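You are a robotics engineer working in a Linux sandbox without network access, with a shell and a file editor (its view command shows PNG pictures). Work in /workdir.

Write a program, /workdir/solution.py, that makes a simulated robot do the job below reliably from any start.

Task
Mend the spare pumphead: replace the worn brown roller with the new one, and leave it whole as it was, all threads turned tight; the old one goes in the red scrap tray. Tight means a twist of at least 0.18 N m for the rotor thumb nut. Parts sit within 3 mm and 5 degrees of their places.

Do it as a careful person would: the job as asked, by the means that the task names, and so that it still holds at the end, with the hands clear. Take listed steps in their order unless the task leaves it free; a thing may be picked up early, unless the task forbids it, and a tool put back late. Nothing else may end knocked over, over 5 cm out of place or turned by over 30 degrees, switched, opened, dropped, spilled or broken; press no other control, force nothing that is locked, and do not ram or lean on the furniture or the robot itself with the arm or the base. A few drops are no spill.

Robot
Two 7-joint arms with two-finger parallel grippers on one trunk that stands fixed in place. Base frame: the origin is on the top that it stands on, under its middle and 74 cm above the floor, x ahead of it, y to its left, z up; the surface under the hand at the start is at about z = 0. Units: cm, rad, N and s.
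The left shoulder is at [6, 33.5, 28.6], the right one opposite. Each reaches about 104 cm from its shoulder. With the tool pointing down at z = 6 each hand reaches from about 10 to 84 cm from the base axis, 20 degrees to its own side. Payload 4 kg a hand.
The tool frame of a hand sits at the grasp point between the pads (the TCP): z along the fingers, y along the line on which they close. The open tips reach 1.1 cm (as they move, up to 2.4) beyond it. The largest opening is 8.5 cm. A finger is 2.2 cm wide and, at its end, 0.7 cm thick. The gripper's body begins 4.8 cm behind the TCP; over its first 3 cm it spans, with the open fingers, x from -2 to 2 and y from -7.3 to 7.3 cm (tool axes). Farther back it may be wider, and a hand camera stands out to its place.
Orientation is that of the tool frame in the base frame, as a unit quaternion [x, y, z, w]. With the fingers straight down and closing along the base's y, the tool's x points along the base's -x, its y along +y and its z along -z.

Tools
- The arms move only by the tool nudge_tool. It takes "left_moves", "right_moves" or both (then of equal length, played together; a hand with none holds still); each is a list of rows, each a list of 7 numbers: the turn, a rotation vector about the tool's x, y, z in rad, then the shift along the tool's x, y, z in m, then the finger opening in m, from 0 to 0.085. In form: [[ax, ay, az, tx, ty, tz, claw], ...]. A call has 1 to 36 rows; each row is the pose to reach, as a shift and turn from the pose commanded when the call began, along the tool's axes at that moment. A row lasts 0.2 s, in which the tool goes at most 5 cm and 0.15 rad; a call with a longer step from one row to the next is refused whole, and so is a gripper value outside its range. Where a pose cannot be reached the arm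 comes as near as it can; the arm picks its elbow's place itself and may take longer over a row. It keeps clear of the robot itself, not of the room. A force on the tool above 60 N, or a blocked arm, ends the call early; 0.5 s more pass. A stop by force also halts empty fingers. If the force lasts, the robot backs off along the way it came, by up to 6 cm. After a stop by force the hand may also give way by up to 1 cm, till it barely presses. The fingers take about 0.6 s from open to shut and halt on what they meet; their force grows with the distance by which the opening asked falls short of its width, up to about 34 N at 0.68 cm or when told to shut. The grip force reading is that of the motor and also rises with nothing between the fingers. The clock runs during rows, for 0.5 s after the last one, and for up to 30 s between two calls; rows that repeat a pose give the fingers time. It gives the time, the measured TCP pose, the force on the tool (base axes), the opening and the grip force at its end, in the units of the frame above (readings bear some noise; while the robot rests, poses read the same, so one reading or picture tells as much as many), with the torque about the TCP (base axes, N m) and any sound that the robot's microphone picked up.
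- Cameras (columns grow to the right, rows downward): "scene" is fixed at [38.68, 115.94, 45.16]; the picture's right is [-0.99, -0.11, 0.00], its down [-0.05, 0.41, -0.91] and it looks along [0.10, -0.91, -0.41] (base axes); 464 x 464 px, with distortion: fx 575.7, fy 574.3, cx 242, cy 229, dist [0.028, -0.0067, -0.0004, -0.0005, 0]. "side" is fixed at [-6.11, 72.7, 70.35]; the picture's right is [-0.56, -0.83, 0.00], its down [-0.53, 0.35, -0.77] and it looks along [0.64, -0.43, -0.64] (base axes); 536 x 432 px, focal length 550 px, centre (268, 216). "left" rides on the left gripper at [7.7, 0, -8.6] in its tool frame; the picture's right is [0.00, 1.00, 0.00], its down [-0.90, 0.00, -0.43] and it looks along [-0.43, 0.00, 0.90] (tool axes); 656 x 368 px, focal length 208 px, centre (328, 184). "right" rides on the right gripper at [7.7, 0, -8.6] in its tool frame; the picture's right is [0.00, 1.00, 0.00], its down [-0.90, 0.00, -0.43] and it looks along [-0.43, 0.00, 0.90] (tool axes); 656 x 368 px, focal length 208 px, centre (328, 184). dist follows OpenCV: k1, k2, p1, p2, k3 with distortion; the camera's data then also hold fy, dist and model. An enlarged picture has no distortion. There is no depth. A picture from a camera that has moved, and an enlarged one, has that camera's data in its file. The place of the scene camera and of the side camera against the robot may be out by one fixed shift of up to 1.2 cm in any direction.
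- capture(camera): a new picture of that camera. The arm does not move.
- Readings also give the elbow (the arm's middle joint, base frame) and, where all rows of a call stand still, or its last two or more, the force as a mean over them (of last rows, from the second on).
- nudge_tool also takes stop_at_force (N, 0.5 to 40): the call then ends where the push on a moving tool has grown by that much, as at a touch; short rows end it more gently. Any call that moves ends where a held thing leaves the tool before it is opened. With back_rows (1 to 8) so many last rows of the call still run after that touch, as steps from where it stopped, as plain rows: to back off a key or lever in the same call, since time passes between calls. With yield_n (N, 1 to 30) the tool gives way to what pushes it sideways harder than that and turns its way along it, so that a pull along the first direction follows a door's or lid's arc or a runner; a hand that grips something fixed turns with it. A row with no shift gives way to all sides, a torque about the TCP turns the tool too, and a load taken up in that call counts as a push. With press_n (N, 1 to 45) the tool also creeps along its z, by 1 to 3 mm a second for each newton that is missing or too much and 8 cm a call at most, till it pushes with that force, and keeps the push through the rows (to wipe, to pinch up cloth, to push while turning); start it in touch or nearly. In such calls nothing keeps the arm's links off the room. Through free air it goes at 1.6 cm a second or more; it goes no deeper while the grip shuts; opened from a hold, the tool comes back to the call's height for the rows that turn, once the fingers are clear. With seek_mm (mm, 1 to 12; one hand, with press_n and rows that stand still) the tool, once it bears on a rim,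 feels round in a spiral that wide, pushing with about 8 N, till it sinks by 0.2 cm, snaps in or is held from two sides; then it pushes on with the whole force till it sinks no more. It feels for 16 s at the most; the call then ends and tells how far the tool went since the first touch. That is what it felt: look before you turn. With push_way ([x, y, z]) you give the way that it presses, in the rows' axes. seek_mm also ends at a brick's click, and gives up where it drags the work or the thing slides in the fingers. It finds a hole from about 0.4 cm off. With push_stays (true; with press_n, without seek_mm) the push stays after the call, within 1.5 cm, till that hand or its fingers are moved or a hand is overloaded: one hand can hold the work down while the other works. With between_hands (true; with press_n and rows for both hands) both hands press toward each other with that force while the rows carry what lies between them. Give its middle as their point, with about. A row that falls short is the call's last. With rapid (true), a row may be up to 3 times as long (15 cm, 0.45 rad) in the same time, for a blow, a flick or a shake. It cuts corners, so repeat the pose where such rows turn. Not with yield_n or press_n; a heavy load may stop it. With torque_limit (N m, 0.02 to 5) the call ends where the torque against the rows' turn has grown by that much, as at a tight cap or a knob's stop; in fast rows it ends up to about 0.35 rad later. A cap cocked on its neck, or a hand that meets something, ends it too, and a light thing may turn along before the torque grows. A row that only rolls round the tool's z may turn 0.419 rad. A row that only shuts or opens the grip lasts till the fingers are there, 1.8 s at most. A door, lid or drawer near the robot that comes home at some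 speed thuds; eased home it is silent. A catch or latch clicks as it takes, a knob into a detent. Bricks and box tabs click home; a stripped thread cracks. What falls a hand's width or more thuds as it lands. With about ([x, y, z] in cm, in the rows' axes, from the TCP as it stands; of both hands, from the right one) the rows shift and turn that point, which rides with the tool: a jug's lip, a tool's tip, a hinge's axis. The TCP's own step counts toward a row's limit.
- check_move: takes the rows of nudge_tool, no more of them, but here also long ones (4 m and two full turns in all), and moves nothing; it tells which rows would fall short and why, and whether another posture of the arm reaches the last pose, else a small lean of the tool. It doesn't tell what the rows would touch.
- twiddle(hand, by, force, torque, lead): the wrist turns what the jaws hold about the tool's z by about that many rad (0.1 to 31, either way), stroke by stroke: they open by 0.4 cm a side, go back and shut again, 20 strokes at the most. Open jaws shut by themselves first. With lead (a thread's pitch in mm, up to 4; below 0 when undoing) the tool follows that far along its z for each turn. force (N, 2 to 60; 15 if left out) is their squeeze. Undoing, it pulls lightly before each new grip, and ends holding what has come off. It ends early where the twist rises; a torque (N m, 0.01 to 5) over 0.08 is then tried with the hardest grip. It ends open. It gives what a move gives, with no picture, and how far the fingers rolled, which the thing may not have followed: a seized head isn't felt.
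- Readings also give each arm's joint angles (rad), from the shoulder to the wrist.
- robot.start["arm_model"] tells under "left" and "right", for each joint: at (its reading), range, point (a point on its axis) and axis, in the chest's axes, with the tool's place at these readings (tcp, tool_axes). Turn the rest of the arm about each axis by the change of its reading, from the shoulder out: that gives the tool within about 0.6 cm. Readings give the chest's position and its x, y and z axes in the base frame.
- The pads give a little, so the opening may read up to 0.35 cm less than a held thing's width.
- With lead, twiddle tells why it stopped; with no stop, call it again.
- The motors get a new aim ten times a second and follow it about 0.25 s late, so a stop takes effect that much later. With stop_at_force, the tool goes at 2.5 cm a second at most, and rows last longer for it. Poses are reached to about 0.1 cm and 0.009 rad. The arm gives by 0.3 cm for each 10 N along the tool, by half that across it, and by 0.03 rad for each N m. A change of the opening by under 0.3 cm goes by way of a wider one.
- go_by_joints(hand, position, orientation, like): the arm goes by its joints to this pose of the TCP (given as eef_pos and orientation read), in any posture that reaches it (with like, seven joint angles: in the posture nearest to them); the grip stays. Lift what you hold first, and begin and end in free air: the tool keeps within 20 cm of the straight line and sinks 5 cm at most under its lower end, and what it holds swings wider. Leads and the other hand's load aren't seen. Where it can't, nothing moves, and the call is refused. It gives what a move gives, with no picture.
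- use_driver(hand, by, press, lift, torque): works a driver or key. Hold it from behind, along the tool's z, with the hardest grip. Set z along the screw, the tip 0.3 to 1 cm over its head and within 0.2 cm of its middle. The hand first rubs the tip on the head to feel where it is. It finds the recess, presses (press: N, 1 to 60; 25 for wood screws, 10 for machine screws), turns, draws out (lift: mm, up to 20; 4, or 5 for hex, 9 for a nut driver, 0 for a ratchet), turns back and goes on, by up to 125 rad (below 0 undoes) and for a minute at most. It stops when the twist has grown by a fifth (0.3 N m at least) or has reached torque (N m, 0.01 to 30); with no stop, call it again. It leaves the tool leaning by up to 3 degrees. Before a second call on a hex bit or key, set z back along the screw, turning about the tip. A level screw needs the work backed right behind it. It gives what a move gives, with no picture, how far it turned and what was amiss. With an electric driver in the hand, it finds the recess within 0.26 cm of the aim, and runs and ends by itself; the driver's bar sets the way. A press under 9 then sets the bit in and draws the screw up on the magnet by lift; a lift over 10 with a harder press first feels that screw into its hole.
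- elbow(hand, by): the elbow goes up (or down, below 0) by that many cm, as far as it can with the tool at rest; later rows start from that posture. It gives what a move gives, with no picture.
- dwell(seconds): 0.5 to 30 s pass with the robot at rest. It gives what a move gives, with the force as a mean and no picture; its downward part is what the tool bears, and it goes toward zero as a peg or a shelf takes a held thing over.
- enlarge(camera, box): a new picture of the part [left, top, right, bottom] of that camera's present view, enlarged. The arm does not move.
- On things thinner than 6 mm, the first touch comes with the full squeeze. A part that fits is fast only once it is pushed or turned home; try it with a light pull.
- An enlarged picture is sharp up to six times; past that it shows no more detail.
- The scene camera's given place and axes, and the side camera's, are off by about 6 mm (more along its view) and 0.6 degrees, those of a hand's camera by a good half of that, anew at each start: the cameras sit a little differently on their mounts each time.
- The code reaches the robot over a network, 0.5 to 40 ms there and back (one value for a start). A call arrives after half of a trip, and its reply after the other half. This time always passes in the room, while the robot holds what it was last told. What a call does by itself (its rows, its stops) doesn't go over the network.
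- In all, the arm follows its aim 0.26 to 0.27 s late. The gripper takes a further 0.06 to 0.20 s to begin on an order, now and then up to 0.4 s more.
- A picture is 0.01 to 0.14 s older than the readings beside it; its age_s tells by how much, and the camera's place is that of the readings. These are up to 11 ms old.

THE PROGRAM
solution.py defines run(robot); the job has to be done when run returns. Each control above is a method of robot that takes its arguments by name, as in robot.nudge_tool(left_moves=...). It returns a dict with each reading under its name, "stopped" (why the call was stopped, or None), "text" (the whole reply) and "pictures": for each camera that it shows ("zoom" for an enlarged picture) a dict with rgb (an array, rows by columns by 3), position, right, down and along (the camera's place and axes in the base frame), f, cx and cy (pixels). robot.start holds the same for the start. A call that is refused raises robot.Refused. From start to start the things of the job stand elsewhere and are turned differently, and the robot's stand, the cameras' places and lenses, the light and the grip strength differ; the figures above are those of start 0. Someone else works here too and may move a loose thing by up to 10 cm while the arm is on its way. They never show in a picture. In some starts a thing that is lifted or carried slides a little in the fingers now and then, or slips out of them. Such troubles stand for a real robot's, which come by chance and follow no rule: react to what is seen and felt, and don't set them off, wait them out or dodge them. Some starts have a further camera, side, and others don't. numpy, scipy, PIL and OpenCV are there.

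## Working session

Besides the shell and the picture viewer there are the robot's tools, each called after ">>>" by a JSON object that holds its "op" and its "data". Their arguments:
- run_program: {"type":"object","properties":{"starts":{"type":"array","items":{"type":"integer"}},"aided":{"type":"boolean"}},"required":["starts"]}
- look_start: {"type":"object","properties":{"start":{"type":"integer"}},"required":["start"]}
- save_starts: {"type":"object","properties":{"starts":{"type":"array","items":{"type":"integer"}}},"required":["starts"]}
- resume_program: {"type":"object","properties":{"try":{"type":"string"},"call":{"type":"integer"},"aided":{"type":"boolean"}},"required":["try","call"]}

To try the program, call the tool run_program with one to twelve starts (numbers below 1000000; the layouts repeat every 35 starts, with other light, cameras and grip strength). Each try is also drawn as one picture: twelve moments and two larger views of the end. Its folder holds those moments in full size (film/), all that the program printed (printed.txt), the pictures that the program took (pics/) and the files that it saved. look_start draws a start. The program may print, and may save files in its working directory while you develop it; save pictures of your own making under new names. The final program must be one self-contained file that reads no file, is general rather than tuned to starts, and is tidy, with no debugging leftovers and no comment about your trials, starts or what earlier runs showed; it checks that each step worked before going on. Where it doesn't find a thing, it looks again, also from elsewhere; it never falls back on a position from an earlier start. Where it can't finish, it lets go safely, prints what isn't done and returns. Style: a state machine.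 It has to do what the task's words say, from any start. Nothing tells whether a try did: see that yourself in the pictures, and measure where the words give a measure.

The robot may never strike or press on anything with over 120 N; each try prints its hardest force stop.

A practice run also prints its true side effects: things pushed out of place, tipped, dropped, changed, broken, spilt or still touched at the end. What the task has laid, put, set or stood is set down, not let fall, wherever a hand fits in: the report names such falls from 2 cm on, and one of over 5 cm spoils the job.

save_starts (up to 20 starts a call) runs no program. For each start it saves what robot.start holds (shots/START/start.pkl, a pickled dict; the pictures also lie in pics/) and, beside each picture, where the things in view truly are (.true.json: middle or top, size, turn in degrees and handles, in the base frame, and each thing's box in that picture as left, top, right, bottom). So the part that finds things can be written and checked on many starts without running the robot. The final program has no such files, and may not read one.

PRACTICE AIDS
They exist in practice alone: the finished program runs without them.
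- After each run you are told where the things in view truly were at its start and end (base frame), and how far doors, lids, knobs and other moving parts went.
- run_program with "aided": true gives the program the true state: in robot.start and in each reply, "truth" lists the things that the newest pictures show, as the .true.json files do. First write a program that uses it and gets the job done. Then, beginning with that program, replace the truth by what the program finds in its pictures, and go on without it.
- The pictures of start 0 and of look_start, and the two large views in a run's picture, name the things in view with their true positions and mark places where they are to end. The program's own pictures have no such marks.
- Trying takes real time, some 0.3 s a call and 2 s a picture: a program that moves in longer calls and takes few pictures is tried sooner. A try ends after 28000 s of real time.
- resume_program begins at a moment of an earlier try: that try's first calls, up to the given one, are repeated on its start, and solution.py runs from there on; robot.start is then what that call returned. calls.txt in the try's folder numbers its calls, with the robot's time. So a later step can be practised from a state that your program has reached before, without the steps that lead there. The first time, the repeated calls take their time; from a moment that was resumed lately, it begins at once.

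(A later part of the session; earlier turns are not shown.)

```bash
cd /workdir; cat src/f_scene.py src/z_dev.py
```

```text
# ---------------------------------------------------------------- what is known of the bench

LEANING = 0.2       # the tilt from which a part no longer counts as upright
SURE = 0.68         # the score from which a part counts as seen


def widened(posts, margin):
    return [post._replace(radius=post.radius + margin) for post in posts]


class Bench:
    """Where the things are, and the looks that tell it."""

    def __init__(self, hands):
        self.hands, self.chart = hands, Chart()
        self.cover, self.nut, self.collar, self.disc, self.worn, self.new = self.parts = make_parts()
        self.head = None            # the pumphead's pose
        self.pins = []              # the three rollers' homes
        self.scrap = None           # the middles of the red and the green tray
        self.spares = None

    def robot_posts(self):
        return [Post(*hand.shoulder[:2], 5.5, 0, 45) for hand in self.hands] + [Post(0, 0, 5.5, 0, 60)]

    def head_posts(self):
        """The plate, the body, the rotor with its ring and shaft, the pins and the sound rollers."""
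        if self.head is None:
            return []
        x, y, yaw = self.head[[0, 1, 5]]
        posts = [Post(x, y, 6.4, 0, 1.0, 4, yaw), Post(x, y, 5.24, 0, 3.0, 8, yaw), Post(x, y, 3.1, 0, 3.5),
                 Post(x, y, 4.35, 0, 4.0, bore=3.65), Post(x, y, 0.55, 0, 6.0), Post(x, y, 0.3, 0, SHAFT_TOP)]
        for home in self.pins:
            x, y, _ = placed(home[:3], self.head)
            posts += [Post(x, y, 0.3, 0, PIN_TOP)] + [Post(x, y, 1.0, 0, 5.9)] * (home is not self.worn.home)
        return posts

    def part_posts(self, but=None):
        return [post for part in self.parts if part is not but and part.pose is not None
                for post in part.posts(part.pose)]

    def solids(self, but=None):
        """What a part can rest on."""
        floors = [Post(*xy, 5.5, 0, 0.4) for xy in (self.scrap, self.spares) if xy is not None]
        return self.head_posts() + self.part_posts(but) + floors

    def obstacles(self, but=None):
        """The same with the trays' rims."""
        trays = ((self.scrap, 7.8, 2.8), (self.spares, 6.7, 1.2))
        return self.solids(but) + [Post(*xy, radius, 0, top) for xy, radius, top in trays if xy is not None]

    def seat_of(self, part):
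        return pose_from(placed(part.home[:3], self.head), axes_of(self.head) @ axes_of(part.home))

    def is_seated(self, part, pose):
        return np.linalg.norm(pose[:3] - self.seat_of(part)[:3]) < 0.3 and tilt_of(pose) < 0.08

    def by_head(self, part, pose, within=9.0):
        """Whether a part is so near the pumphead that it may touch it."""
        return apart(part.middle(pose), self.head) < within + part.girth

    def place_head(self, pose):
        self.head = pose
        for part in self.parts:
            if part.mounted:
                part.pose = self.seat_of(part)

    def set_mounted(self, part, home=None):
        part.home = part.home if home is None else home
        part.mounted, part.pose = True, self.seat_of(part)

    def free_spot(self, part, hands):
        """A bare place for a part, near the pumphead, with room for the fingers and easy to reach."""
        chart = self.chart
        free = chart.bare & chart.top & (chart.distances(self.head) > 8.0)
        for post in self.obstacles(but=part) + widened(self.robot_posts(), 6.0):
            free &= outside(chart.grid, post) > 0
        room = chart.room(free) - part.girth
        cost = chart.distances(self.head) + 4 * np.maximum(7 - room, 0) + 1000 * (room < 2.5)
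        cost += 2 * np.maximum(14 - chart.room(chart.top), 0)
        for hand in hands:
            radius = chart.distances(hand.shoulder)
            cost += 3 * np.maximum(np.abs(radius - 46) - 14, 0) + 1000 * (np.abs(radius - 47) > 21)
        if cost.min() > 1000:
            raise Trouble(f"there is no room to set the {part.name} down")
        return chart.grid[np.unravel_index(cost.argmin(), cost.shape)]

    # ---- looking for the pumphead and the trays

    def overview(self, hand, posts=()):
        view = hand.look()
        if hand.cast is None:
            view.cast = hand.cast = self.chart.cast_of(view)
        self.chart.add(view, self.robot_posts() + self.head_posts() + self.part_posts() + list(posts),
                       renew=self.head is not None and view.place[2] < 45)
        return view

    def see_head(self, hand, poses, reach, posts=()):
        """A close look for the pumphead near one of these poses."""
        views = [hand.look_at(poses[0][:3] + 2 * UP, 8.5 + reach)]
        posts = list(posts) + [Post(*poses[0][:2], 1.5, 7.0, 12.1 if self.cover.mounted else 9.5)]
        pose = search(views, body_outline, poses, reach, posts)
        pose, share = fit(views, body_outline, pose, [1, 1, 0 if hand.calibrated else 0.5, 0, 0, 0.1], posts, 0.3)
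        return pose if share > 0.5 else None

    def spot_head(self, hand, view):
        other = 1 - view.likeness(TABLE) - view.hue_likeness(RED) - view.hue_likeness(GREEN)
        yaw = 0.0 if self.head is None else self.head[5]
        for xy in self.chart.sightings(view, other, 6.0, 1.5, self.robot_posts()):
            pose = self.see_head(hand, [pose_at(xy, 0, yaw + a) for a in np.linspace(-0.75, 0.75, 16)], 3.0)
            if pose is not None:
                return pose_at(pose, 0.0, pose[5])
        return None

    def spot_tray(self, _, view, tint=RED):
        places = self.chart.sightings(view, view.likeness(tint), 5.0, 1.0, count=1)
        return places[0] if places else None

    def share_of(self, tint, views, points, posts=()):
        """How many of these points, of those in sight, have a tint's hue."""
        likeness = [0.0]
        for view in views:
            seen = view.sees(points) & in_sight(points, view.place, posts)
            likeness += list(sample(view.hue_likeness(tint), view.project(points))[seen])
        return float(np.mean(likeness))

    def red_round(self, hand, xy, radius, posts):
        """How much of a ring round a place lies in the scrap tray."""
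        ring = circle(radius, 0.4, xy)[:, :3]
        return self.share_of(RED, [hand.look_at(at(xy, 0.4), radius + 1.5)], ring, posts)

    # ---- looking for the parts

    def judge(self, views, part, pose, spread, posts=()):
        """Fits a part near a pose. Gives the pose, and how well outline and colour bear it out."""
        pose, share = fit(views, part.outline, pose, [*spread, 0.0], posts)
        if part.holes:
            spins = [pose + [0, 0, 0, 0, 0, a] for a in np.arange(-THIRD / 2, THIRD / 2, 0.06)]
            pose = search(views, part.outline_with_holes, spins, 0.05, posts)
            pose, share = fit(views, part.outline_with_holes, pose, [*spread, 0.1], posts)
        body = placed(circle(0.6 * part.radius, part.high - 0.2, count=24)[:, :3], pose)
        return pose, share * min(1.0, 0.3 + 2 * self.share_of(part.tint, views, body, posts))

    def rises(self, part, pose, shifts):
        """How far a part has to rise from a pose, at each of these shifts, to rest on what is under it."""
        posts = [post for post in self.solids(but=part) if apart(post, pose) < post.radius + part.high + 8]
        return rise_over(placed(part.shell(inset=0.15), pose) + shifts[:, None], posts)

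    def tilted(self, part, xy, tilt, count):
        """Poses of a part on the table with this tilt, toward so many sides, and its drum over a place."""
        poses, yaw = [], 0.0 if part.pose is None else part.pose[5]
        for side in np.arange(count) * 2 * np.pi / count:
            pose = np.array([0.0, 0.0, 0.0, *(tilt * heading(side)), yaw])
            pose[:2] = xy[:2] - part.middle(pose)[:2]
            pose[2] = rise_over(placed(part.shell(), pose), [post for post in self.solids(part) if post.high < 0.5])
            poses.append(pose)
        return poses

    def resting_poses(self, part, xy):
        """The ways in which a part can stand or lie on the table, in groups of one kind each."""
        kinds = [(0.0, 1)] + [(np.pi, 1)] * (part is self.nut) + [(np.pi / 2, 24)] * (part is not self.disc)
        return [self.tilted(part, xy, tilt, count) for tilt, count in kinds]

    def see_part(self, hand, part, groups, reach):
        """A close look for a part near these groups of poses. Gives its pose, or None."""
        views = [hand.look_at(part.middle(groups[0][0]), part.girth + reach + 1.5)]
        posts, best, best_score = self.solids(but=part), None, SURE
        for poses in groups:
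            tilt = 0.15 if LEANING < tilt_of(poses[0]) < 3.0 else 0.0
            start = search(views, part.outline, poses, reach, posts)
            pose, score = self.judge(views, part, start, [1, 1, 0.03 if hand.calibrated else 0.5, tilt, tilt], posts)
            if score > best_score:
                best, best_score = pose + [0, 0, part.middle(start)[2] - part.middle(pose)[2], 0, 0, 0], score + 0.03
        return best

    def spot_part(self, hand, view, part):
        """Looks for a part that lies free on the table."""
        posts = self.robot_posts() + widened(self.head_posts() + self.part_posts(but=part), 0.5)
        for xy in self.chart.sightings(view, view.likeness(part.tint), part.radius, (part.low + part.high) / 2, posts):
            pose = self.see_part(hand, part, self.resting_poses(part, xy), max(1.5, 0.35 * part.high))
            if pose is not None:
                return pose
        return None

    def comb(self, views, part, centre):
        """Looks in several views for a part that rests in any pose on or against the things round a place."""
        step = np.clip(0.5 / np.hypot(part.girth, part.high / 2), 0.2, 0.35)
        most = np.pi / 2 + np.pi / 2 * (part is self.nut)
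        tilts = np.linspace(0, most, int(most / step) + 1)
        poses = [pose for tilt in tilts
                 for pose in self.tilted(part, centre, tilt, 1 + int(2 * np.pi * np.sin(tilt) / step))]
        starts = [] if part.home is None else [self.seat_of(part)]
        for shift in level_shifts(10.0, 5.0):
            if np.linalg.norm(shift) < 12.0:
                trials = [pose + [*shift, 0, 0, 0] for pose in poses]
                starts.append(search(views, part.outline, trials, 2.4, rise=partial(self.rises, part)))
        pose, score = max((self.judge(views, part, start, [0.5, 0.5, 0.5, 0.2, 0.2], self.solids(but=part))
                           for start in starts), key=lambda result: result[1])
        return pose if score > 0.55 else None




# ======== development wrapper (not part of the final program)
import pickle as _pickle, time as _time, traceback as _tb
_DRILL = __DRILL__      # chance of an injected drop near the head, per carry
class _Rec:
    def __init__(s, robot):
        s.r, s.Refused, s.start, s.f, s.n, s.now, s.truth = robot, robot.Refused, robot.start, open('log.pkl', 'wb'), 0, 0.0, {}
        s.rng = np.random.default_rng(int(abs(sum(robot.start['left_joint angles'])) * 1000) + __SEED__); s.drop = None; s.dropped = {}
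        s.save('start', {}, robot.start)
    def save(s, name, kw, r):
        q = dict(r)
        if 'pictures' in q: q['pictures'] = {k: dict(p, rgb=cv2.imencode('.png', np.asarray(p['rgb']))[1]) for k, p in q['pictures'].items()}
        _pickle.dump((name, kw, q), s.f); s.f.flush(); s.now = r.get('time', s.now); s.n += 1
        for t in r.get('truth') or []:
            if 'centre' in t: s.truth[t['name']] = t
    def inject(s, kw):
        job = s.job; hand = job.hand; key = hand.side + '_moves'; rows = kw[key]
        pts = [hand.aim[0] + hand.aim[1] @ TOOL_AXES @ np.array(r[3:6]) * 100 for r in rows]
        d = np.array([apart(p, job.bench.head) for p in pts])
        ks = [k for k in range(1, len(rows)) if (d[k] - s.drop) * (d[k - 1] - s.drop) <= 0]
        if not ks: return None
        k = max(ks[0] - 1, 0); s.drop = None; w = min(hand.opening + 1.2, 8.5) / 100
        new = rows[:k] + [rows[min(j, len(rows) - 1)][:6] + [w] for j in range(k, k + 4)]
        new += [new[-1][:6] + [w]] * 2 + [new[-1][:6] + [0.0]] * 4
        r = dict(s.r.nudge_tool(**{key: new})); r['stopped'] = 'DRILL: the held thing left the tool'
        return r
    def __getattr__(s, name):
        def call(**kw):
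            try: r = (name == 'nudge_tool' and s.drop is not None and s.inject(kw)) or getattr(s.r, name)(**kw)
            except s.Refused as e:
                s.save(name, kw, {'refused': str(e)}); raise
            s.save(name, kw, r)
            if name in ('twiddle', 'elbow') or (name == 'nudge_tool' and (r['stopped'] or 'press_n' in kw or r.get('heard'))):
                side = kw.get('hand') or ('left' if 'left_moves' in kw else 'right')
                _note(' ', name, {k: v for k, v in kw.items() if 'moves' not in k and k not in ('hand', 'push_way')}, r[side + '_eef_pos'], 'F', r[side + '_ft_force'], 'w', r[side + '_gripper_width'], 'j7', r[side + '_joint angles'][6], r.get('fingers rolled', ''), r.get('heard', ''), (r['stopped'] or '').replace('the force on the tool changed by as much as was asked', 'touch').split('; the commanded')[0][:170])
            return r
        return call
_REC = []
_NAMES = {'cover': 'clear rotor cover', 'thumb nut': 'rotor thumb nut', 'collar': 'brass collar', 'disc': 'rotor disc', 'worn roller': 'worn brown roller', 'new roller': 'new roller'}
def _fmt(x):
    if isinstance(x, np.ndarray): return np.array2string(x, precision=2, suppress_small=True, max_line_width=200)
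    if isinstance(x, (float, np.floating)): return f'{x:.2f}'
    if isinstance(x, tuple): return ' '.join(map(_fmt, x))
    return str(x)
def _note(*a):
    with open('notes.txt', 'a') as f: print(f'{_REC[0].n:4d} {_REC[0].now:6.1f}', *map(_fmt, a), file=f)
def _true(part):
    t = _REC[0].truth.get(_NAMES[part.name])
    return ('true', t['centre'], 'tilt', t.get('tilt')) if t else ''
def _trace(cls, name, show):
    f = getattr(cls, name)
    def g(self, *a, **k):
        r = f(self, *a, **k); show(self, a, r); return r
    g.__name__ = name; setattr(cls, name, g)
def _state(name):
    f = getattr(Job, name)
    def g(self):
        _note('==', name, self.part.name if self.steps else '', self.hand.side, *((self.part.middle(self.part.pose), 'tilt', np.degrees(tilt_of(self.part.pose)), _true(self.part)) if name == 'found' else ()))
        try: return f(self)
        except Exception as e:
            _note('!!', repr(e)[:300]); raise
    g.__name__ = name; setattr(Job, name, g)
for _n in 'survey calibrate find_worn reach_mounted reach_loose unscrew lift set_aside scrap inspect found bring push_home start_thread tighten hunt recover finish give_up'.split():
    _state(_n)
_glide = Job.glide
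def _glide_drill(self, stance):
    rec = _REC[0]; key = len(self.steps)
    if rec.dropped.get(key, 0) < 1 and rec.rng.random() < _DRILL:
        rec.drop = rec.rng.uniform(0.8, 9.5); rec.dropped[key] = 1; _note('   drill at', rec.drop)
    try: _glide(self, stance)
    finally: rec.drop = None
Job.glide = _glide_drill
_comb = Bench.comb
def _comb_saved(self, views, part, centre):
    rec = _REC[0]; t0 = _time.process_time()
    state = dict(n=rec.n, part=part.name, centre=centre, head=self.head, pins=self.pins, scrap=self.scrap, spares=self.spares, parts=[(p.pose, p.mounted, p.home) for p in self.parts],
                 views=[{k: v for k, v in vars(view).items() if k not in ('slopes', 'level', 'hues', 'brightness')} | {'png': cv2.imencode('.png', np.clip(np.exp(view.level) - 11.5, 0, 255).astype(np.uint8))[1]} for view in views], truth=rec.truth.get(_NAMES[part.name]))
    _pickle.dump(state, open(f'comb_{rec.n}.pkl', 'wb'))
    rec.quiet = True; r = _comb(self, views, part, centre); rec.quiet = False
    _note('   comb', part.name, r, 'mid', None if r is None else part.middle(r), _true(part), 'cpu', _time.process_time() - t0)
    return r
Bench.comb = _comb_saved
_trace(Bench, 'judge', lambda s, a, r: vars(_REC[0]).get('quiet') or _note('   judge', a[1].name, r))
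_trace(Bench, 'see_head', lambda s, a, r: _note('   head', r if r is None or s.head is None else r - s.head))
_trace(Bench, 'place_head', lambda s, a, r: _note('   place_head', s.head, [np.round(h.trim, 3).tolist() for h in s.hands if h.trim.any()]))
_trace(Bench, 'spot_tray', lambda s, a, r: _note('   tray', r))
_trace(Bench, 'red_round', lambda s, a, r: _note('   red', r))
_trace(Job, 'choose', lambda s, a, r: _note('   choose', s.hand.side, r, 'polar', s.hand.polar(r)[[0, 3]], 'of', len(a[0])))
_trace(Job, 'check_hold', lambda s, a, r: _note('   hold', s.hold, 'w', s.hand.opening))
_trace(Job, 'seen_seated', lambda s, a, r: _note('   seated', r))
def run(robot):
    t0 = _time.time(); rec = _Rec(robot); _REC.append(rec)
    try:
        rec.job = job = Job(rec)
        if __NUTLESS__: job.steps = job.steps[:-2]
        job.run()
    except Exception: _note(_tb.format_exc()); _tb.print_exc()
    print('real', round(_time.time() - t0), 'cpu', round(_time.process_time()))
```

```bash
cd /workdir; sed -n 1,330p src/g_job.py
```

```text
# ---------------------------------------------------------------- the job

TIGHT = 0.26        # N m, with a margin over the 0.18 that is asked for
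APPROACH = 3.0      # how far over its goal a hand stops to look and to slow down
LOOK = 25.0         # the TCP's height for looking round
MAX_PITCH = 0.78
MAX_SETBACKS = 12   # in one step
YAWS = np.arange(24) * np.pi / 12
ASIDE, SCRAP, MOUNT = "set aside", "put in the scrap tray", "mounted"


class Job:
    """The state machine: each state is a method that gives the next one."""

    def __init__(self, robot):
        self.robot = robot
        self.hands = [Hand(robot, side) for side in ("left", "right")]
        self.bench = b = Bench(self.hands)
        self.main = self.hand = self.hands[0]       # the hand that does the job, and the one in use
        self.steps = [(part, ASIDE) for part in (b.cover, b.nut, b.collar, b.disc)] + [(b.worn, SCRAP)]
        self.steps += [(part, MOUNT) for part in (b.new, b.disc, b.collar, b.nut, b.cover)]
        self.hold = None                            # the held part's pose in the hand's frame
        self.setbacks = 0
        self.failed_yaws = []                       # the hand's yaws at which this step has gone wrong

    @property
    def part(self):
        return self.steps[0][0]

    @property
    def goal(self):
        return self.steps[0][1]

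    @property
    def placer(self):
        """The hand that is to put the part where this step wants it."""
        if self.goal == ASIDE:
            return self.hand
        if self.goal == SCRAP and not 21 < apart(self.bench.scrap, self.main.shoulder) < 71:
            return min(self.hands, key=lambda hand: abs(apart(self.bench.scrap, hand.shoulder) - 46))
        return self.main

    def run(self):
        state = self.survey
        while state and self.setbacks < MAX_SETBACKS:
            try:
                state = state()
            except (Trouble, self.robot.Refused) as trouble:
                print(f"{state.__name__}: {trouble}")
                self.setbacks += 1
                state = self.recover
        if state:
            self.give_up()

    # ---- looking round

    def use(self, hand):
        for other in self.hands:
            if other is not hand:
                other.park()
        self.hand = hand

    def tour(self, stops):
        """Visits these stops (hand, stance), and gives the hand and its view at each."""
        for hand, stance in stops:
            self.use(hand)
            hand.gap = 8.5 if self.hold is None else hand.gap
            if hand.can_reach(stance):
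                hand.travel(stance)
                yield hand, self.bench.overview(hand, self.held_posts())

    def views_near(self, xy):
        return self.tour([(self.hand, self.hand.over(xy, LOOK, twist)) for twist in (None, 1.6, -1.6)])

    def views_all_over(self):
        chart, stops = self.bench.chart, []
        inland = chart.grid[::50, ::50][(chart.room(chart.top)[::50, ::50] > 12) & (chart.grid[::50, ::50, 0] > 15)]
        for hand in [self.hand] + [hand for hand in self.hands if hand is not self.hand and self.hold is None]:
            stops += [(hand, hand.lookout)]
            stops += [(hand, hand.over(xy, 30.0, 0.0)) for xy in inland if 20 < apart(xy, hand.shoulder) < 60]
        return self.tour(stops)

    def look_for(self, name, spot, views):
        """Gives what spot finds in one of these views, or else anywhere on the table."""
        found = first_found(spot(*seen) for source in (views, self.views_all_over()) for seen in source)
        if found is None:
            self.setbacks += 3
            raise Trouble(f"the {name} is nowhere to be seen")
        return found

    def find_tray(self):
        bench = self.bench
        bench.scrap = self.look_for("scrap tray", bench.spot_tray, self.views_near(bench.scrap))

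    def check_head(self):
        """Looks whether the pumphead is still where it was, and finds it anew if not."""
        bench = self.bench
        pose = bench.see_head(self.hand, [bench.head], 0.5, self.held_posts())
        if pose is None:
            bench.place_head(self.look_for("pumphead", bench.spot_head, self.views_near(bench.head)))
            raise Trouble("the pumphead was not seen in its place")
        if apart(pose, bench.head) > 0.35 or abs(pose[5] - bench.head[5]) > 0.04:
            bench.place_head(pose)

    def seen_seated(self):
        """Whether the part is seen in its place on the pumphead."""
        part, seat = self.part, self.bench.seat_of(self.part)
        views = [self.hand.look_at(part.middle(seat), part.girth + 2.5)]
        pose, score = self.bench.judge(views, part, search(views, part.outline, [seat], 0.3), [0.1, 0.1, 0.5, 0, 0])
        return score > 0.4 and np.linalg.norm(pose[:3] - seat[:3]) < 0.35

    # ---- choosing stances

    def choose(self, options):
        """Of options (cost, hand, stance), the stance that is cheap, has room round it and is in reach."""
        balls = hand_balls(2 * self.part.radius + ROOM)
        posts, ranked = self.bench.obstacles(but=self.part) + self.bench.robot_posts(), []
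        for cost, hand, stance in options:
            stance = hand.unwound(stance)
            if hand.spans(stance):
                twist = hand.polar(stance)[3]
                cost += 2 * max(abs(twist) - 1.9, 0) + 0.2 * abs(twist - hand.twist) + crowding(stance, balls, posts)
                cost += sum(5 * np.exp(-(wrap(stance[3] - yaw) / 0.6) ** 2) for yaw in self.failed_yaws)
                ranked.append((cost, hand, stance))
        ranked.sort(key=lambda option: option[0])
        for hand in dict.fromkeys(option[1] for option in ranked):
            self.use(hand)
            for stance in [option[2] for option in ranked if option[1] is hand][:30]:
                if hand.can_reach(stance):
                    return stance
        raise Trouble(f"the hand finds no way to the place of the {self.part.name}")

    def grip_stance(self, yaw, pitch):
        """The stance that takes the part by its drum, as deep as the things round it allow."""
        part, axes = self.part, hand_axes(yaw, pitch)
        axis = axes_of(part.pose)[:, 2]
        back = part.grip - (part.low + part.high) / 2 - 0.3 * (tilt_of(part.pose) > LEANING)
        off_foot = 0.8 * abs(axis @ axes[:, 0]) * (part.foot > part.radius)
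        stance = np.array([*(part.middle(part.pose) + back * axes[:, 2] + off_foot * axis), yaw, pitch])
        if not part.mounted:
            balls = np.vstack([hand_balls(part.width(axis @ axes) + room) for room in (0.0, ROOM)])
            stance[2] = max(stance[2], lowest(stance, balls, self.bench.solids(but=part)) + 0.1 + 0.4 * abs(pitch))
        return stance

    def mounted_grips(self):
        """The grips (cost, stance) for taking the part off the pumphead."""
        bench, part = self.bench, self.part
        if part in (bench.worn, bench.new):
            ways = [(0.0, np.pi), (0.5, 0.0)]
        else:
            ways = [(0.0, yaw) for yaw in YAWS[::4 if part.holes else 1]]
        return [(cost, self.grip_stance(part.pose[5] + yaw, 0.0)) for cost, yaw in ways]

    def loose_grips(self):
        """The grips (cost, stance) for a part however it rests; those cost least that let it be stood up."""
        part, grips = self.part, []
        axis, upright = axes_of(part.pose)[:, 2], tilt_of(part.pose) < 0.05
        yaws = part.pose[5] + YAWS[::4 if part.holes else 1] if upright else bearing(axis) + YAWS
        for yaw in yaws:
            for pitch in (0.0, 0.2, -0.2, 0.4, -0.4, 0.6, -0.6, MAX_PITCH, -MAX_PITCH):
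                axes = hand_axes(yaw, pitch)
                x, y, z = held = axis @ axes
                if 0.25 < abs(y) < 0.95 or part.width(held) + ROOM > 8.5:
                    continue
                stance = self.grip_stance(yaw, pitch)
                bite = tip_reach(part.width(held)) - (stance[:3] - part.middle(part.pose)) @ axes[:, 2]
                bite += abs(z) * (part.high - part.low) / 2 + abs(y) * part.radius / 2
                lean = np.pi if abs(y) > 0.5 else np.arctan2(abs(x), abs(z) if part.even else z)
                if bite > 0.3:
                    cost = 5 * (lean > 0.06) + 8 * max(lean - MAX_PITCH, 0) + 3 * abs(pitch) + 8 * max(0.8 - bite, 0)
                    grips.append((cost, stance))
        return grips

    def carry_stance(self, foot, yaw):
        """The stance with this yaw that stands the held part as upright as it can, with its foot at a place."""
        pitch = float(np.clip(-self.hold[4], -MAX_PITCH, MAX_PITCH))
        return np.array([*(foot - hand_axes(yaw, pitch) @ self.hold[:3]), yaw, pitch])

    def mount_yaws(self, seat):
        """The hand's yaws for mounting the held part, each with a cost."""
        bench, part = self.bench, self.part
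        as_it_was = seat[5] - self.hold[5]
        if part is bench.new:
            return [(0.0, seat[5] + np.pi), (0.5, seat[5])]
        if part is bench.disc:
            return [(4.0 * abs(k), as_it_was + k * THIRD) for k in (-1, 0, 1)]
        if part is bench.nut:
            return [(2 * (MAX_TWIST - twist), self.hand.over(seat, TRAVEL, twist)[3]) for twist in (2.4, 2.0, 1.5)]
        return [(6.0 * abs(wrap(yaw)), as_it_was + yaw) for yaw in YAWS]

    # ---- holding a part

    def take_hold(self):
        """Notes how the part sits in the fingers, which centre it and square it up."""
        hand, part = self.hand, self.part
        axes = hand.axes.T @ axes_of(part.pose)
        if part.even and axes[2, 2] < 0:
            axes = axes * [1, -1, -1]
        self.hold = pose_from(np.zeros(3), axes)
        if abs(axes[1, 2]) < 0.7:
            self.hold[3] = 0.0
        self.hold[:3] = (part.middle(part.pose) - hand.place) @ hand.axes * [1, 0, 1] - part.middle(self.hold)

    def holding(self):
        if self.hold is None or self.hand.gap > 0:
            return False
        return abs(self.hand.opening - self.part.width(axes_of(self.hold)[:, 2])) < 0.45

    def expect_hold(self):
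        if not self.holding():
            raise Trouble(f"the {self.part.name} is not in the fingers")

    def held_pose(self):
        return pose_from(self.hand.place + self.hand.axes @ self.hold[:3], self.hand.axes @ axes_of(self.hold))

    def held_posts(self):
        return [] if self.hold is None else widened(self.part.posts(self.held_pose())[-1:], 0.3)

    def held_balls(self):
        shell = placed(self.part.shell(), self.hold)
        return np.vstack([hand_balls(self.hand.opening), np.column_stack([shell, np.zeros(len(shell))])])

    def check_hold(self):
        """Looks how the part sits in the fingers, since it may have slid."""
        part, bench = self.part, self.bench
        views = [self.hand.look_at(part.middle(self.held_pose()), part.girth + 2.2).ride_with_hand()]
        start = search(views, part.outline, [self.hold], 0.2)
        pose, score = bench.judge(views, part, start, [0.5, 0.2, 0.03, 0, 0.005])
        middle, trials = part.middle(self.hold), []
        for pitch in np.arange(-3, 4) * 0.15:
            trial = pose_from(self.hold[:3], turn([0, pitch, 0]) @ axes_of(self.hold))
            trials += [trial + [*(middle - part.middle(trial) - drop * UP), 0, 0, 0] for drop in (0.0, 0.5)]
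        start = search(views, part.outline, trials, 0.8)
        slid, slid_score = bench.judge(views, part, start, [0.7, 0.2, 0.7, 0, 0.2])
        if slid_score > max(score + 0.08, 0.55):
            self.hold = slid
        elif score > 0.45:
            self.hold = pose

    def glide(self, stance):
        """Carries the part to over a stance, keeping low all the way, so that it has never far to fall."""
        hand, balls, posts = self.hand, self.held_balls(), self.bench.obstacles(but=self.part)
        way = np.array([hand.stance, *hand.way([raised(stance, hand.stance[2] - stance[2])], 2.4)])
        least = [max(lowest(step, balls, posts, 1.5) + 1.2, lowest(step, balls, []) + 3.2) for step in way]
        steps_apart = np.abs(np.arange(len(way)) - np.arange(len(way))[:, None])
        way[:, 2] = (least - 2.5 * np.maximum(steps_apart - 1, 0)).max(1)
        hand.go(*way, pace=3.6)
        hand.raise_elbow()

    def let_go(self):
        hand = self.hand
        self.part.pose, self.hold = self.held_pose(), None
        hand.set_fingers(hand.opening + ROOM)
        hand.feel(APPROACH + 1.0, 0.5, 10)

    def hover(self, xy):
        """Carries the part over a place, with the hand turned so that it has room below."""
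        hand = self.hand
        self.glide(self.choose([(0.0, hand, self.carry_stance(at(xy, 0.2), hand.stance[3] + yaw)) for yaw in YAWS]))

    def set_down(self):
        """Lowers the part till it touches, and lets go."""
        hand, part, chart = self.hand, self.part, self.bench.chart
        ground = lowest(hand.stance, self.held_balls(), self.bench.solids(but=part))
        touched = hand.feel(ground + 0.9 - hand.place[2], 0.5, 4) or hand.feel(-1.9, 0.12, 3)
        self.expect_hold()
        if not touched or hand.place[2] > ground + 1.2:
            chart.bare &= chart.distances(self.held_pose()) > 3
            raise Trouble(f"the {part.name} did not touch down where the surface should be")
        self.let_go()

    # ---- states: getting ready

    def survey(self):
        """Finds the pumphead and the scrap tray from high up, and picks the arm that reaches them best."""
        bench = self.bench
        for hand in self.hands:
            hand.travel(hand.lookout)
        views = [(hand, bench.overview(hand)) for hand in self.hands]
        bench.head = self.look_for("pumphead", bench.spot_head, views)
        bench.scrap = self.look_for("scrap tray", bench.spot_tray, views)
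        for part in (bench.cover, bench.nut, bench.collar, bench.disc):
            bench.set_mounted(part, pose_at((0, 0), part.seat))

        def strain(hand):
            head, tray = (apart(xy, hand.shoulder) for xy in (bench.head, bench.scrap))
            return 0.02 * abs(head - 45) + sum(weight * (max(27 - d, 0) + 2 * max(d - 66, 0))
                                               for weight, d in ((5, head), (2, tray)))

        self.main = min(self.hands, key=strain)
        return self.calibrate

    def calibrate(self):
        """Looks at the pumphead from several sides, which tells its place and how the camera sits."""
        bench, hand = self.bench, self.main
        self.use(hand)
        side, views, poses = np.sign(hand.twist) or 1.0, [], []
        for z, twist in ((27, 2.0), (27, 0.0), (27, -2.0), (17, -2.0), (17, 0.0)):
            hand.travel(hand.over(bench.head, z, side * twist))
            if z > LOOK:
                bench.spares = first_found([bench.spares, bench.spot_tray(hand, bench.overview(hand), GREEN)])
            view = hand.look_at(bench.head[:3] + 4 * UP, 9.5)
            pose = search([view], whole_outline, [bench.head + [0, 0, 0, 0, 0, a] for a in (-0.06, 0, 0.06)], 2.5)
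            pose, share = fit([view], whole_outline, pose, [1, 1, 1, 0.01, 0.01, 0.1], slack=0.4)
            if share > 0.5:
                views.append(view)
                poses.append(pose)
        if len(views) < 4 or max(apart(pose, poses[0]) for pose in poses) > 2.5:
            raise Trouble("the pumphead is not seen where it was")
        head, hand.trim = fit_mount(views, whole_outline, poses)
        bench.place_head(head)
        self.find_tray()
        bench.new.pose = self.look_for("new roller", partial(bench.spot_part, part=bench.new), self.views_near(head))
        hand.calibrated = True
        return self.next_step

    def next_step(self):
        if not self.steps:
            return self.finish
        if self.part.pose is None:
            return self.find_worn
        return self.reach_mounted if self.part.mounted else self.reach_loose

    def step_done(self):
        print(f"{self.part.name}: {self.goal}")
        self.steps.pop(0)
        self.setbacks, self.failed_yaws = 0, []
        return self.next_step

    def find_worn(self):
```

```bash
cd /workdir; sed -n 331,620p src/g_job.py; cat dev.py t11.py t8.py
```

```text
        """Tells by its colour on which pin the worn roller sits."""
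        bench, hand = self.bench, self.main
        self.use(hand)
        hand.travel(hand.over(bench.head, TRAVEL, 1.5 * (-1) ** self.setbacks if self.setbacks else None))
        views = [hand.look_at(bench.head[:3] + 5 * UP, 5.0)]
        top = circle(0.7, bench.worn.high)[:, :3]
        brown = [bench.share_of(BROWN, views, placed(placed(top, home), bench.head)) for home in bench.pins]
        if max(brown) < np.median(brown) + 0.25:
            raise Trouble("no roller looks brown")
        bench.new.home = bench.pins[np.argmax(brown)]
        bench.set_mounted(bench.worn, bench.new.home)
        return self.next_step

    def find_pins(self):
        """Measures how the disc's holes, and so the pins, are turned."""
        bench, disc = self.bench, self.bench.disc
        views = [self.hand.look_at(disc.middle(disc.pose), 4.5)]
        pose, score = bench.judge(views, disc, disc.pose, [0.2, 0.2, 0.1, 0, 0])
        if score < 0.55:
            self.hand.travel(self.hand.over(bench.head, TRAVEL, 1.5 * (-1) ** self.setbacks))
            raise Trouble("the disc's holes are not to be made out")
        yaw = pose[5] - bench.head[5]
        bench.set_mounted(disc, pose_at((0, 0), disc.seat, yaw))
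        bench.pins = [pose_at(PIN_CIRCLE * heading(a), bench.worn.seat, a) for a in yaw + THIRD * np.arange(3)]

    # ---- states: taking a part

    def reach_mounted(self):
        """Brings the open fingers over a part that sits on the pumphead, and takes it."""
        bench, part, hand = self.bench, self.part, self.main
        self.use(hand)
        hand.gap = 2 * part.radius + ROOM
        hand.travel(hand.over(bench.head, TRAVEL))
        self.check_head()
        bench.overview(hand)
        if part is bench.disc and not bench.pins:
            self.find_pins()
        stance = self.choose([(cost, hand, stance) for cost, stance in self.mounted_grips()])
        hand.travel(stance)
        hand.settle(raised(stance, APPROACH + 1.0))
        part.mounted = False
        return self.unscrew if part is bench.nut else self.grip(stance)

    def reach_loose(self):
        """Brings a hand over a loose part, looking twice on the way down, and takes it."""
        bench, part = self.bench, self.part
        stance = self.choose([(cost + 7 * (hand is not self.placer), hand, stance)
                              for cost, stance in self.loose_grips() for hand in self.hands])
        hand = self.hand
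        width = part.width(axes_of(part.pose)[:, 2] @ hand_axes(*stance[3:]))
        hand.gap = min(width + ROOM + 1.0 * (not hand.calibrated), 8.5)
        hand.travel(raised(stance, APPROACH))
        for reach in (2.0, 1.0):
            pose = part.pose if bench.by_head(part, part.pose) else bench.see_part(hand, part, [[part.pose]], reach)
            if pose is None and not self.setbacks:
                return self.hunt
            part.pose = first_found([pose, part.pose])
            stance = self.grip_stance(*stance[3:])
            hand.settle(raised(stance, APPROACH))
        return self.grip(stance)

    def grip(self, stance):
        hand, part = self.hand, self.part
        self.failed_yaws.append(stance[3])
        if hand.feel(stance[2] - hand.place[2], 0.4, 6) and hand.place[2] > stance[2] + 0.3:
            raise Trouble(f"the fingers met something over the {part.name}")
        hand.set_fingers(0.0)
        self.take_hold()
        self.expect_hold()
        self.failed_yaws.pop()
        return self.lift

    def turn_nut(self, way, torque):
        """One spell of turning the nut, begun with the open fingers upright and centred on the shaft."""
        hand, nut = self.hand, self.bench.nut
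        z = np.clip(hand.place[2], nut.seat + nut.grip - 0.1, nut.entry + nut.grip - 0.3)
        stance = hand.over(self.bench.head, z, 1.2 * way)
        stance[:2] = self.bench.head[:2]
        hand.settle(stance)
        return hand.twiddle(by=31 * way, lead=1.0 * way, force=25, torque=torque)

    def unscrew(self):
        hand, nut = self.hand, self.bench.nut
        hand.feel(nut.seat + nut.grip - hand.place[2], 0.4, 6)
        for _ in range(6):
            stopped = self.turn_nut(-1, 0.6)
            if hand.gap == 0:
                nut.pose = pose_at(self.bench.head, hand.place[2] - nut.grip)
                self.take_hold()
                self.expect_hold()
                return self.lift
            if stopped:
                raise Trouble(f"the nut does not come off ({stopped})")
        raise Trouble("the nut does not come off")

    def lift(self):
        """Draws the part straight up, off whatever it sits on, as long as it comes freely."""
        bench, part, pose = self.bench, self.part, self.held_pose()
        rise = max(part.entry + 1.0 - pose[2], 1.0) if apart(pose, bench.head) < 3.0 else 1.0
        stuck = self.hand.feel(rise, 0.4, 20)
        self.expect_hold()
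        if stuck:
            self.let_go()
            if part is bench.nut:
                bench.set_mounted(part)
            raise Trouble(f"the {part.name} is stuck")
        if self.hand is not self.placer:
            return self.set_aside
        return {ASIDE: self.set_aside, SCRAP: self.scrap, MOUNT: self.bring}[self.goal]

    # ---- states: putting a part

    def set_aside(self):
        """Stands the part on the table, to stay there for a while or to be gripped anew."""
        self.hover(self.bench.free_spot(self.part, {self.hand, self.placer, self.main}))
        self.set_down()
        return self.inspect

    def scrap(self):
        bench = self.bench
        self.hover(bench.scrap)
        if bench.red_round(self.hand, self.held_pose(), 3.0, self.held_posts()) < 0.8:
            self.find_tray()
            raise Trouble("the scrap tray is not under the roller")
        self.set_down()
        return self.inspect

    def inspect(self):
        """Looks how the part that was let go has come to rest."""
        bench, part = self.bench, self.part
        pose = bench.see_part(self.hand, part, bench.resting_poses(part, part.middle(part.pose)), 1.5)
        if pose is None:
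            return self.hunt
        part.pose = pose
        return self.found

    def found(self):
        """The part has been seen at rest: that may be all that the step asks for."""
        bench, part, pose = self.bench, self.part, self.part.pose
        if part.home is not None and bench.is_seated(part, pose):
            bench.set_mounted(part)
            done = self.goal == MOUNT and part.even
        elif self.goal == SCRAP:
            done = bench.red_round(self.hand, part.middle(pose), 2.0, widened(part.posts(pose), 0.2)) > 0.75
        else:
            done = self.goal == ASIDE and tilt_of(pose) < LEANING and pose[2] < 0.25 and not bench.by_head(part, pose)
        self.setbacks += not done
        return self.step_done if done else self.next_step

    def bring(self):
        """Carries the part over its place on the pumphead, and lowers it to just short of touching."""
        bench, part, hand = self.bench, self.part, self.hand
        most_tilt = 0.06 if self.setbacks < 6 else 0.3
        if tilt_of(self.hold) > most_tilt:
            return self.set_aside
        seat = bench.seat_of(part)
        stance = self.choose([(cost, hand, self.carry_stance(seat[:3], yaw)) for cost, yaw in self.mount_yaws(seat)])
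        self.glide(stance)
        self.check_head()
        self.check_hold()
        if tilt_of(self.hold) > most_tilt:
            return self.set_aside
        seat, yaw = bench.seat_of(part), stance[3]
        if part.holes:
            yaw += wrap(seat[5] - self.hold[5] - yaw, THIRD)
        ready = self.carry_stance(at(seat, part.entry + 0.5), yaw)
        hand.go(raised(ready, hand.place[2] - ready[2]))
        self.failed_yaws.append(yaw)
        touched = hand.feel(ready[2] - hand.place[2], 0.5, 4)
        self.expect_hold()
        if touched:
            raise Trouble(f"the {part.name} met something on its way down")
        hand.settle(ready)
        return self.start_thread if part is bench.nut else self.push_home

    def push_home(self):
        """Lowers the part onto its pin, shaft or rim, feeling for it where it does not go on at once."""
        bench, part, hand = self.bench, self.part, self.hand

        def is_home():
            self.expect_hold()
            return "snap" in hand.sounds if part is bench.cover else self.held_pose()[2] < part.seat + 0.22

        hand.sounds = ""
        hand.feel(part.seat - part.entry - 0.9, 0.12, 3)
        for width_mm in (3, 5):
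            if not is_home():
                hand.seek(width_mm, 15 if part is bench.cover else 8)
        if not is_home() or apart(self.held_pose(), bench.seat_of(part)) > 0.8:
            raise Trouble(f"the {part.name} does not go home")
        self.let_go()
        if not self.seen_seated():
            return self.hunt
        bench.set_mounted(part)
        return self.step_done

    def start_thread(self):
        """Turns the nut on the shaft under a light push, and pulls to feel whether the thread has caught."""
        hand, nut = self.hand, self.bench.nut
        touched = hand.feel(-1.2, 0.12, 3)
        self.expect_hold()
        if not touched:
            raise Trouble("the nut missed the shaft")
        place, axes = hand.aim
        middle = self.held_pose()[:3]
        turns = [turn(-a * UP) for a in np.linspace(0, hand.twist + MAX_TWIST, 37)[1:]]
        hand.play([(middle + t @ (place - middle), t @ axes) for t in turns], press_n=4, torque_limit=0.15)
        caught = hand.feel(0.45, 0.05, 4)
        self.expect_hold()
        if not caught:
            raise Trouble("the nut's thread has not caught")
        self.hold = None
        hand.set_fingers(hand.opening + ROOM)
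        self.bench.set_mounted(nut)
        return self.tighten

    def tighten(self):
        for _ in range(6):
            stopped = self.turn_nut(1, TIGHT)
            if "torque asked" in stopped:
                self.hand.feel(APPROACH + 1.0, 0.5, 10)
                if not self.seen_seated():
                    raise Trouble("the nut is tight but not down on the collar")
                return self.step_done
            if stopped:
                raise Trouble(f"the nut does not turn on ({stopped})")
        raise Trouble("the nut does not get tight")

    # ---- states: when things are not as they should be, and the end

    def recover(self):
        """Goes on from what the fingers hold, or backs off upward and looks for the part."""
        hand, part = self.hand, self.part
        if not self.main.calibrated:
            return self.survey
        hand.set_fingers(hand.gap)
        if self.holding():
            return self.lift
        if self.hold is not None:
            part.pose, self.hold = self.held_pose(), None
        if hand.gap == 0 and hand.opening > 0.3:
            hand.set_fingers(hand.opening + ROOM)
        if hand.place[2] < TRAVEL - 1:
            hand.feel(TRAVEL - hand.place[2], 0.5, 20)
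        return self.next_step if part.mounted or part.pose is None else self.hunt

    def hunt(self):
        """Looks for a part that is not where it should be: round its last place first, then everywhere."""
        bench, part = self.bench, self.part
        spot = partial(bench.spot_part, part=part)
        pose = first_found(spot(*seen) for seen in self.views_near(part.pose))
        if pose is None or bench.by_head(part, pose):
            near = first_found([pose, part.pose])
            pose = first_found([self.comb(bench.head if bench.by_head(part, near, 14.0) else near), pose])
        part.pose = self.look_for(part.name, spot, []) if pose is None else pose
        return self.found

    def comb(self, centre):
        """Looks from three sides for the part among the things round a place."""
        hand, views = self.hand, []
        z, side = max(18.0, 15.0 + self.part.high), np.sign(hand.twist) or 1.0
        for twist in (2.0, 0.0, -2.0):
            hand.travel(hand.over(centre, z, side * twist))
            views.append(hand.look_at(at(centre, 3.0), 11.5))
        return self.bench.comb(views, self.part, centre)

    def finish(self):
        print("The pumphead is mended.")
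        with suppress(Trouble, self.robot.Refused):
            self.hand.travel(self.hand.lookout)

    def give_up(self):
        """Says what is left to do, sets down what is held, and takes the hand away."""
        hand = self.hand
        for part, goal in self.steps:
            print(f"Not done: the {part.name} is not {goal}.")
        with suppress(Trouble, self.robot.Refused):
            if self.holding():
                hand.feel(APPROACH, 0.5, 20)
                self.hover(self.bench.free_spot(self.part, [hand]))
        with suppress(Trouble, self.robot.Refused):
            if self.holding():
                hand.feel(-hand.place[2], 0.5, 4)
            hand.set_fingers(hand.opening + ROOM)
            hand.travel(hand.lookout)


def run(robot):
    Job(robot).run()
import pickle, glob, numpy as np, cv2, sys, types, time
from mont import mont
def build(parts='abcdefgh'):
    return ''.join(open(f).read() for f in sorted(glob.glob('/workdir/src/*.py')) if f.split('/')[-1][0] in parts)
def handof(r, side, trim=np.zeros(6), cast=np.zeros(2)):
    if side+'_eef_pos' not in r:
        c=list(r['pictures'].values())[0]; M=np.array([[0,1,0],[-.9026,0,-.4305],[-.4305,0,.9026]]).T
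        R=np.array([c[k] for k in('right','down','along')]).T@M.T
        return types.SimpleNamespace(place=np.array(c['position'])-R@[7.7,0,-8.6],axes=R@TOOL_AXES,opening=8.5,trim=trim,cast=cast,mounts=[[-7.68,0,8.55]])
    return types.SimpleNamespace(place=np.array(r[side+'_eef_pos'],float), axes=Rotation.from_quat(r[side+'_orientation']).as_matrix()@TOOL_AXES, opening=r[side+'_gripper_width'], trim=trim, cast=cast,mounts=[[-7.68,0,8.55]])
def rgb_of(view): return np.clip(np.exp(view.level)-12+.5,0,255).astype(np.uint8)
def draw(view, outline, pose, posts=(), k=2, crop=True, im=None, col=(255,0,255), text=None):
    if im is None: im=cv2.resize(rgb_of(view),None,fx=k,fy=k,interpolation=cv2.INTER_CUBIC)
    p,n=visible_outline(view,outline,pose,posts)
    for u,v in view.project(placed(p,pose)):
        cv2.circle(im,(int(((u+.5)*k-.5)*8),int(((v+.5)*k-.5)*8)),10,col,-1,cv2.LINE_AA,3)
    if crop: h,w=im.shape[:2]; im=im[:,(w-h)//2:(w+h)//2].copy()
    if text: cv2.putText(im,text,(4,26),0,0.9,(255,255,0),2)
    return im
def tru(r,name):
    for t in r.get('truth',[]):
        if t['name']==name and 'centre' in t: return t
exec(build())
np.set_printoptions(suppress=True, precision=3, linewidth=170)
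def log(run):
    out=[]
    with open(f'/workdir/runs/{run}/log.pkl','rb') as f:
        while True:
            try: out.append(pickle.load(f))
            except Exception: return out
def dec(p): return dict(p, rgb=cv2.imdecode(p['rgb'], cv2.IMREAD_UNCHANGED))
from dev import *
def zoom(run,n):
    L=log(run); p=list(L[n-1][2]['pictures'].values())[0]; im=dec(p)['rgb']; h,w=im.shape[:2]; return im[:,(w-h)//2:(w+h)//2].copy()
def combviews(path):
    S=pickle.load(open(path,'rb')); V=[]
    for d in S['views']:
        v=View.__new__(View); d=dict(d); v.level=np.log(cv2.imdecode(d.pop('png'),cv2.IMREAD_UNCHANGED).astype(np.float32)+12); v.slopes={}; vars(v).update(d); V.append(v)
    b=Bench([]); b.head,b.pins,b.scrap,b.spares=S['head'],S['pins'],S['scrap'],S['spares']
    for p,(pose,m,home) in zip(b.parts,S['parts']): p.pose,p.mounted,p.home=pose,m,home
    return S,V,b,[p for p in b.parts if p.name==S['part']][0]
def sq(im): h,w=im.shape[:2]; return im[:,(w-h)//2:(w+h)//2].copy()
if __name__=='__main__':
    ims=[zoom('015_start17',308),zoom('015_start17',306)]
    for f in('8/comb_59','24/comb_59','21/comb_221','22/comb_221','21/comb_172','11/comb_588'):
        S,V,b,p=combviews(f'runs/015_start{f}.pkl'); ims.append(sq(rgb_of(V[1]))); print(V[1].size,V[1].focal)
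    mont(ims,'view/a.png',4,400)
from dev import *
import json, collections
def moves(run):
    L=log(run); last={}; out=[]; hands={}
    for i,(n,k,r) in enumerate(L):
        for s in('left','right'):
            if s+'_eef_pos' in r: hands[s]=r[s+'_eef_pos']; now=r['time']
        for key in r:
            if 'sound' in key or 'hear' in key or 'micro' in key: out.append(f'{i} {key}={r[key]}')
        for t in r.get('truth') or []:
            if 'centre' in t and t['name'] in('spare pumphead','red scrap tray','green spares tray','new roller'):
                p=np.array(t['centre'])
                if t['name'] in last and np.linalg.norm(p-last[t['name']])>0.6 and min(apart(p,h) for h in hands.values())>3: out.append(f"{i} {now} {t['name']} {last[t['name']]}->{p}")
                last[t['name']]=p
    return out
if __name__=='__main__':
    import os
    for d in sorted(glob.glob('runs/'+sys.argv[1]+'*')): print(d[5:],moves(d[5:]))
```

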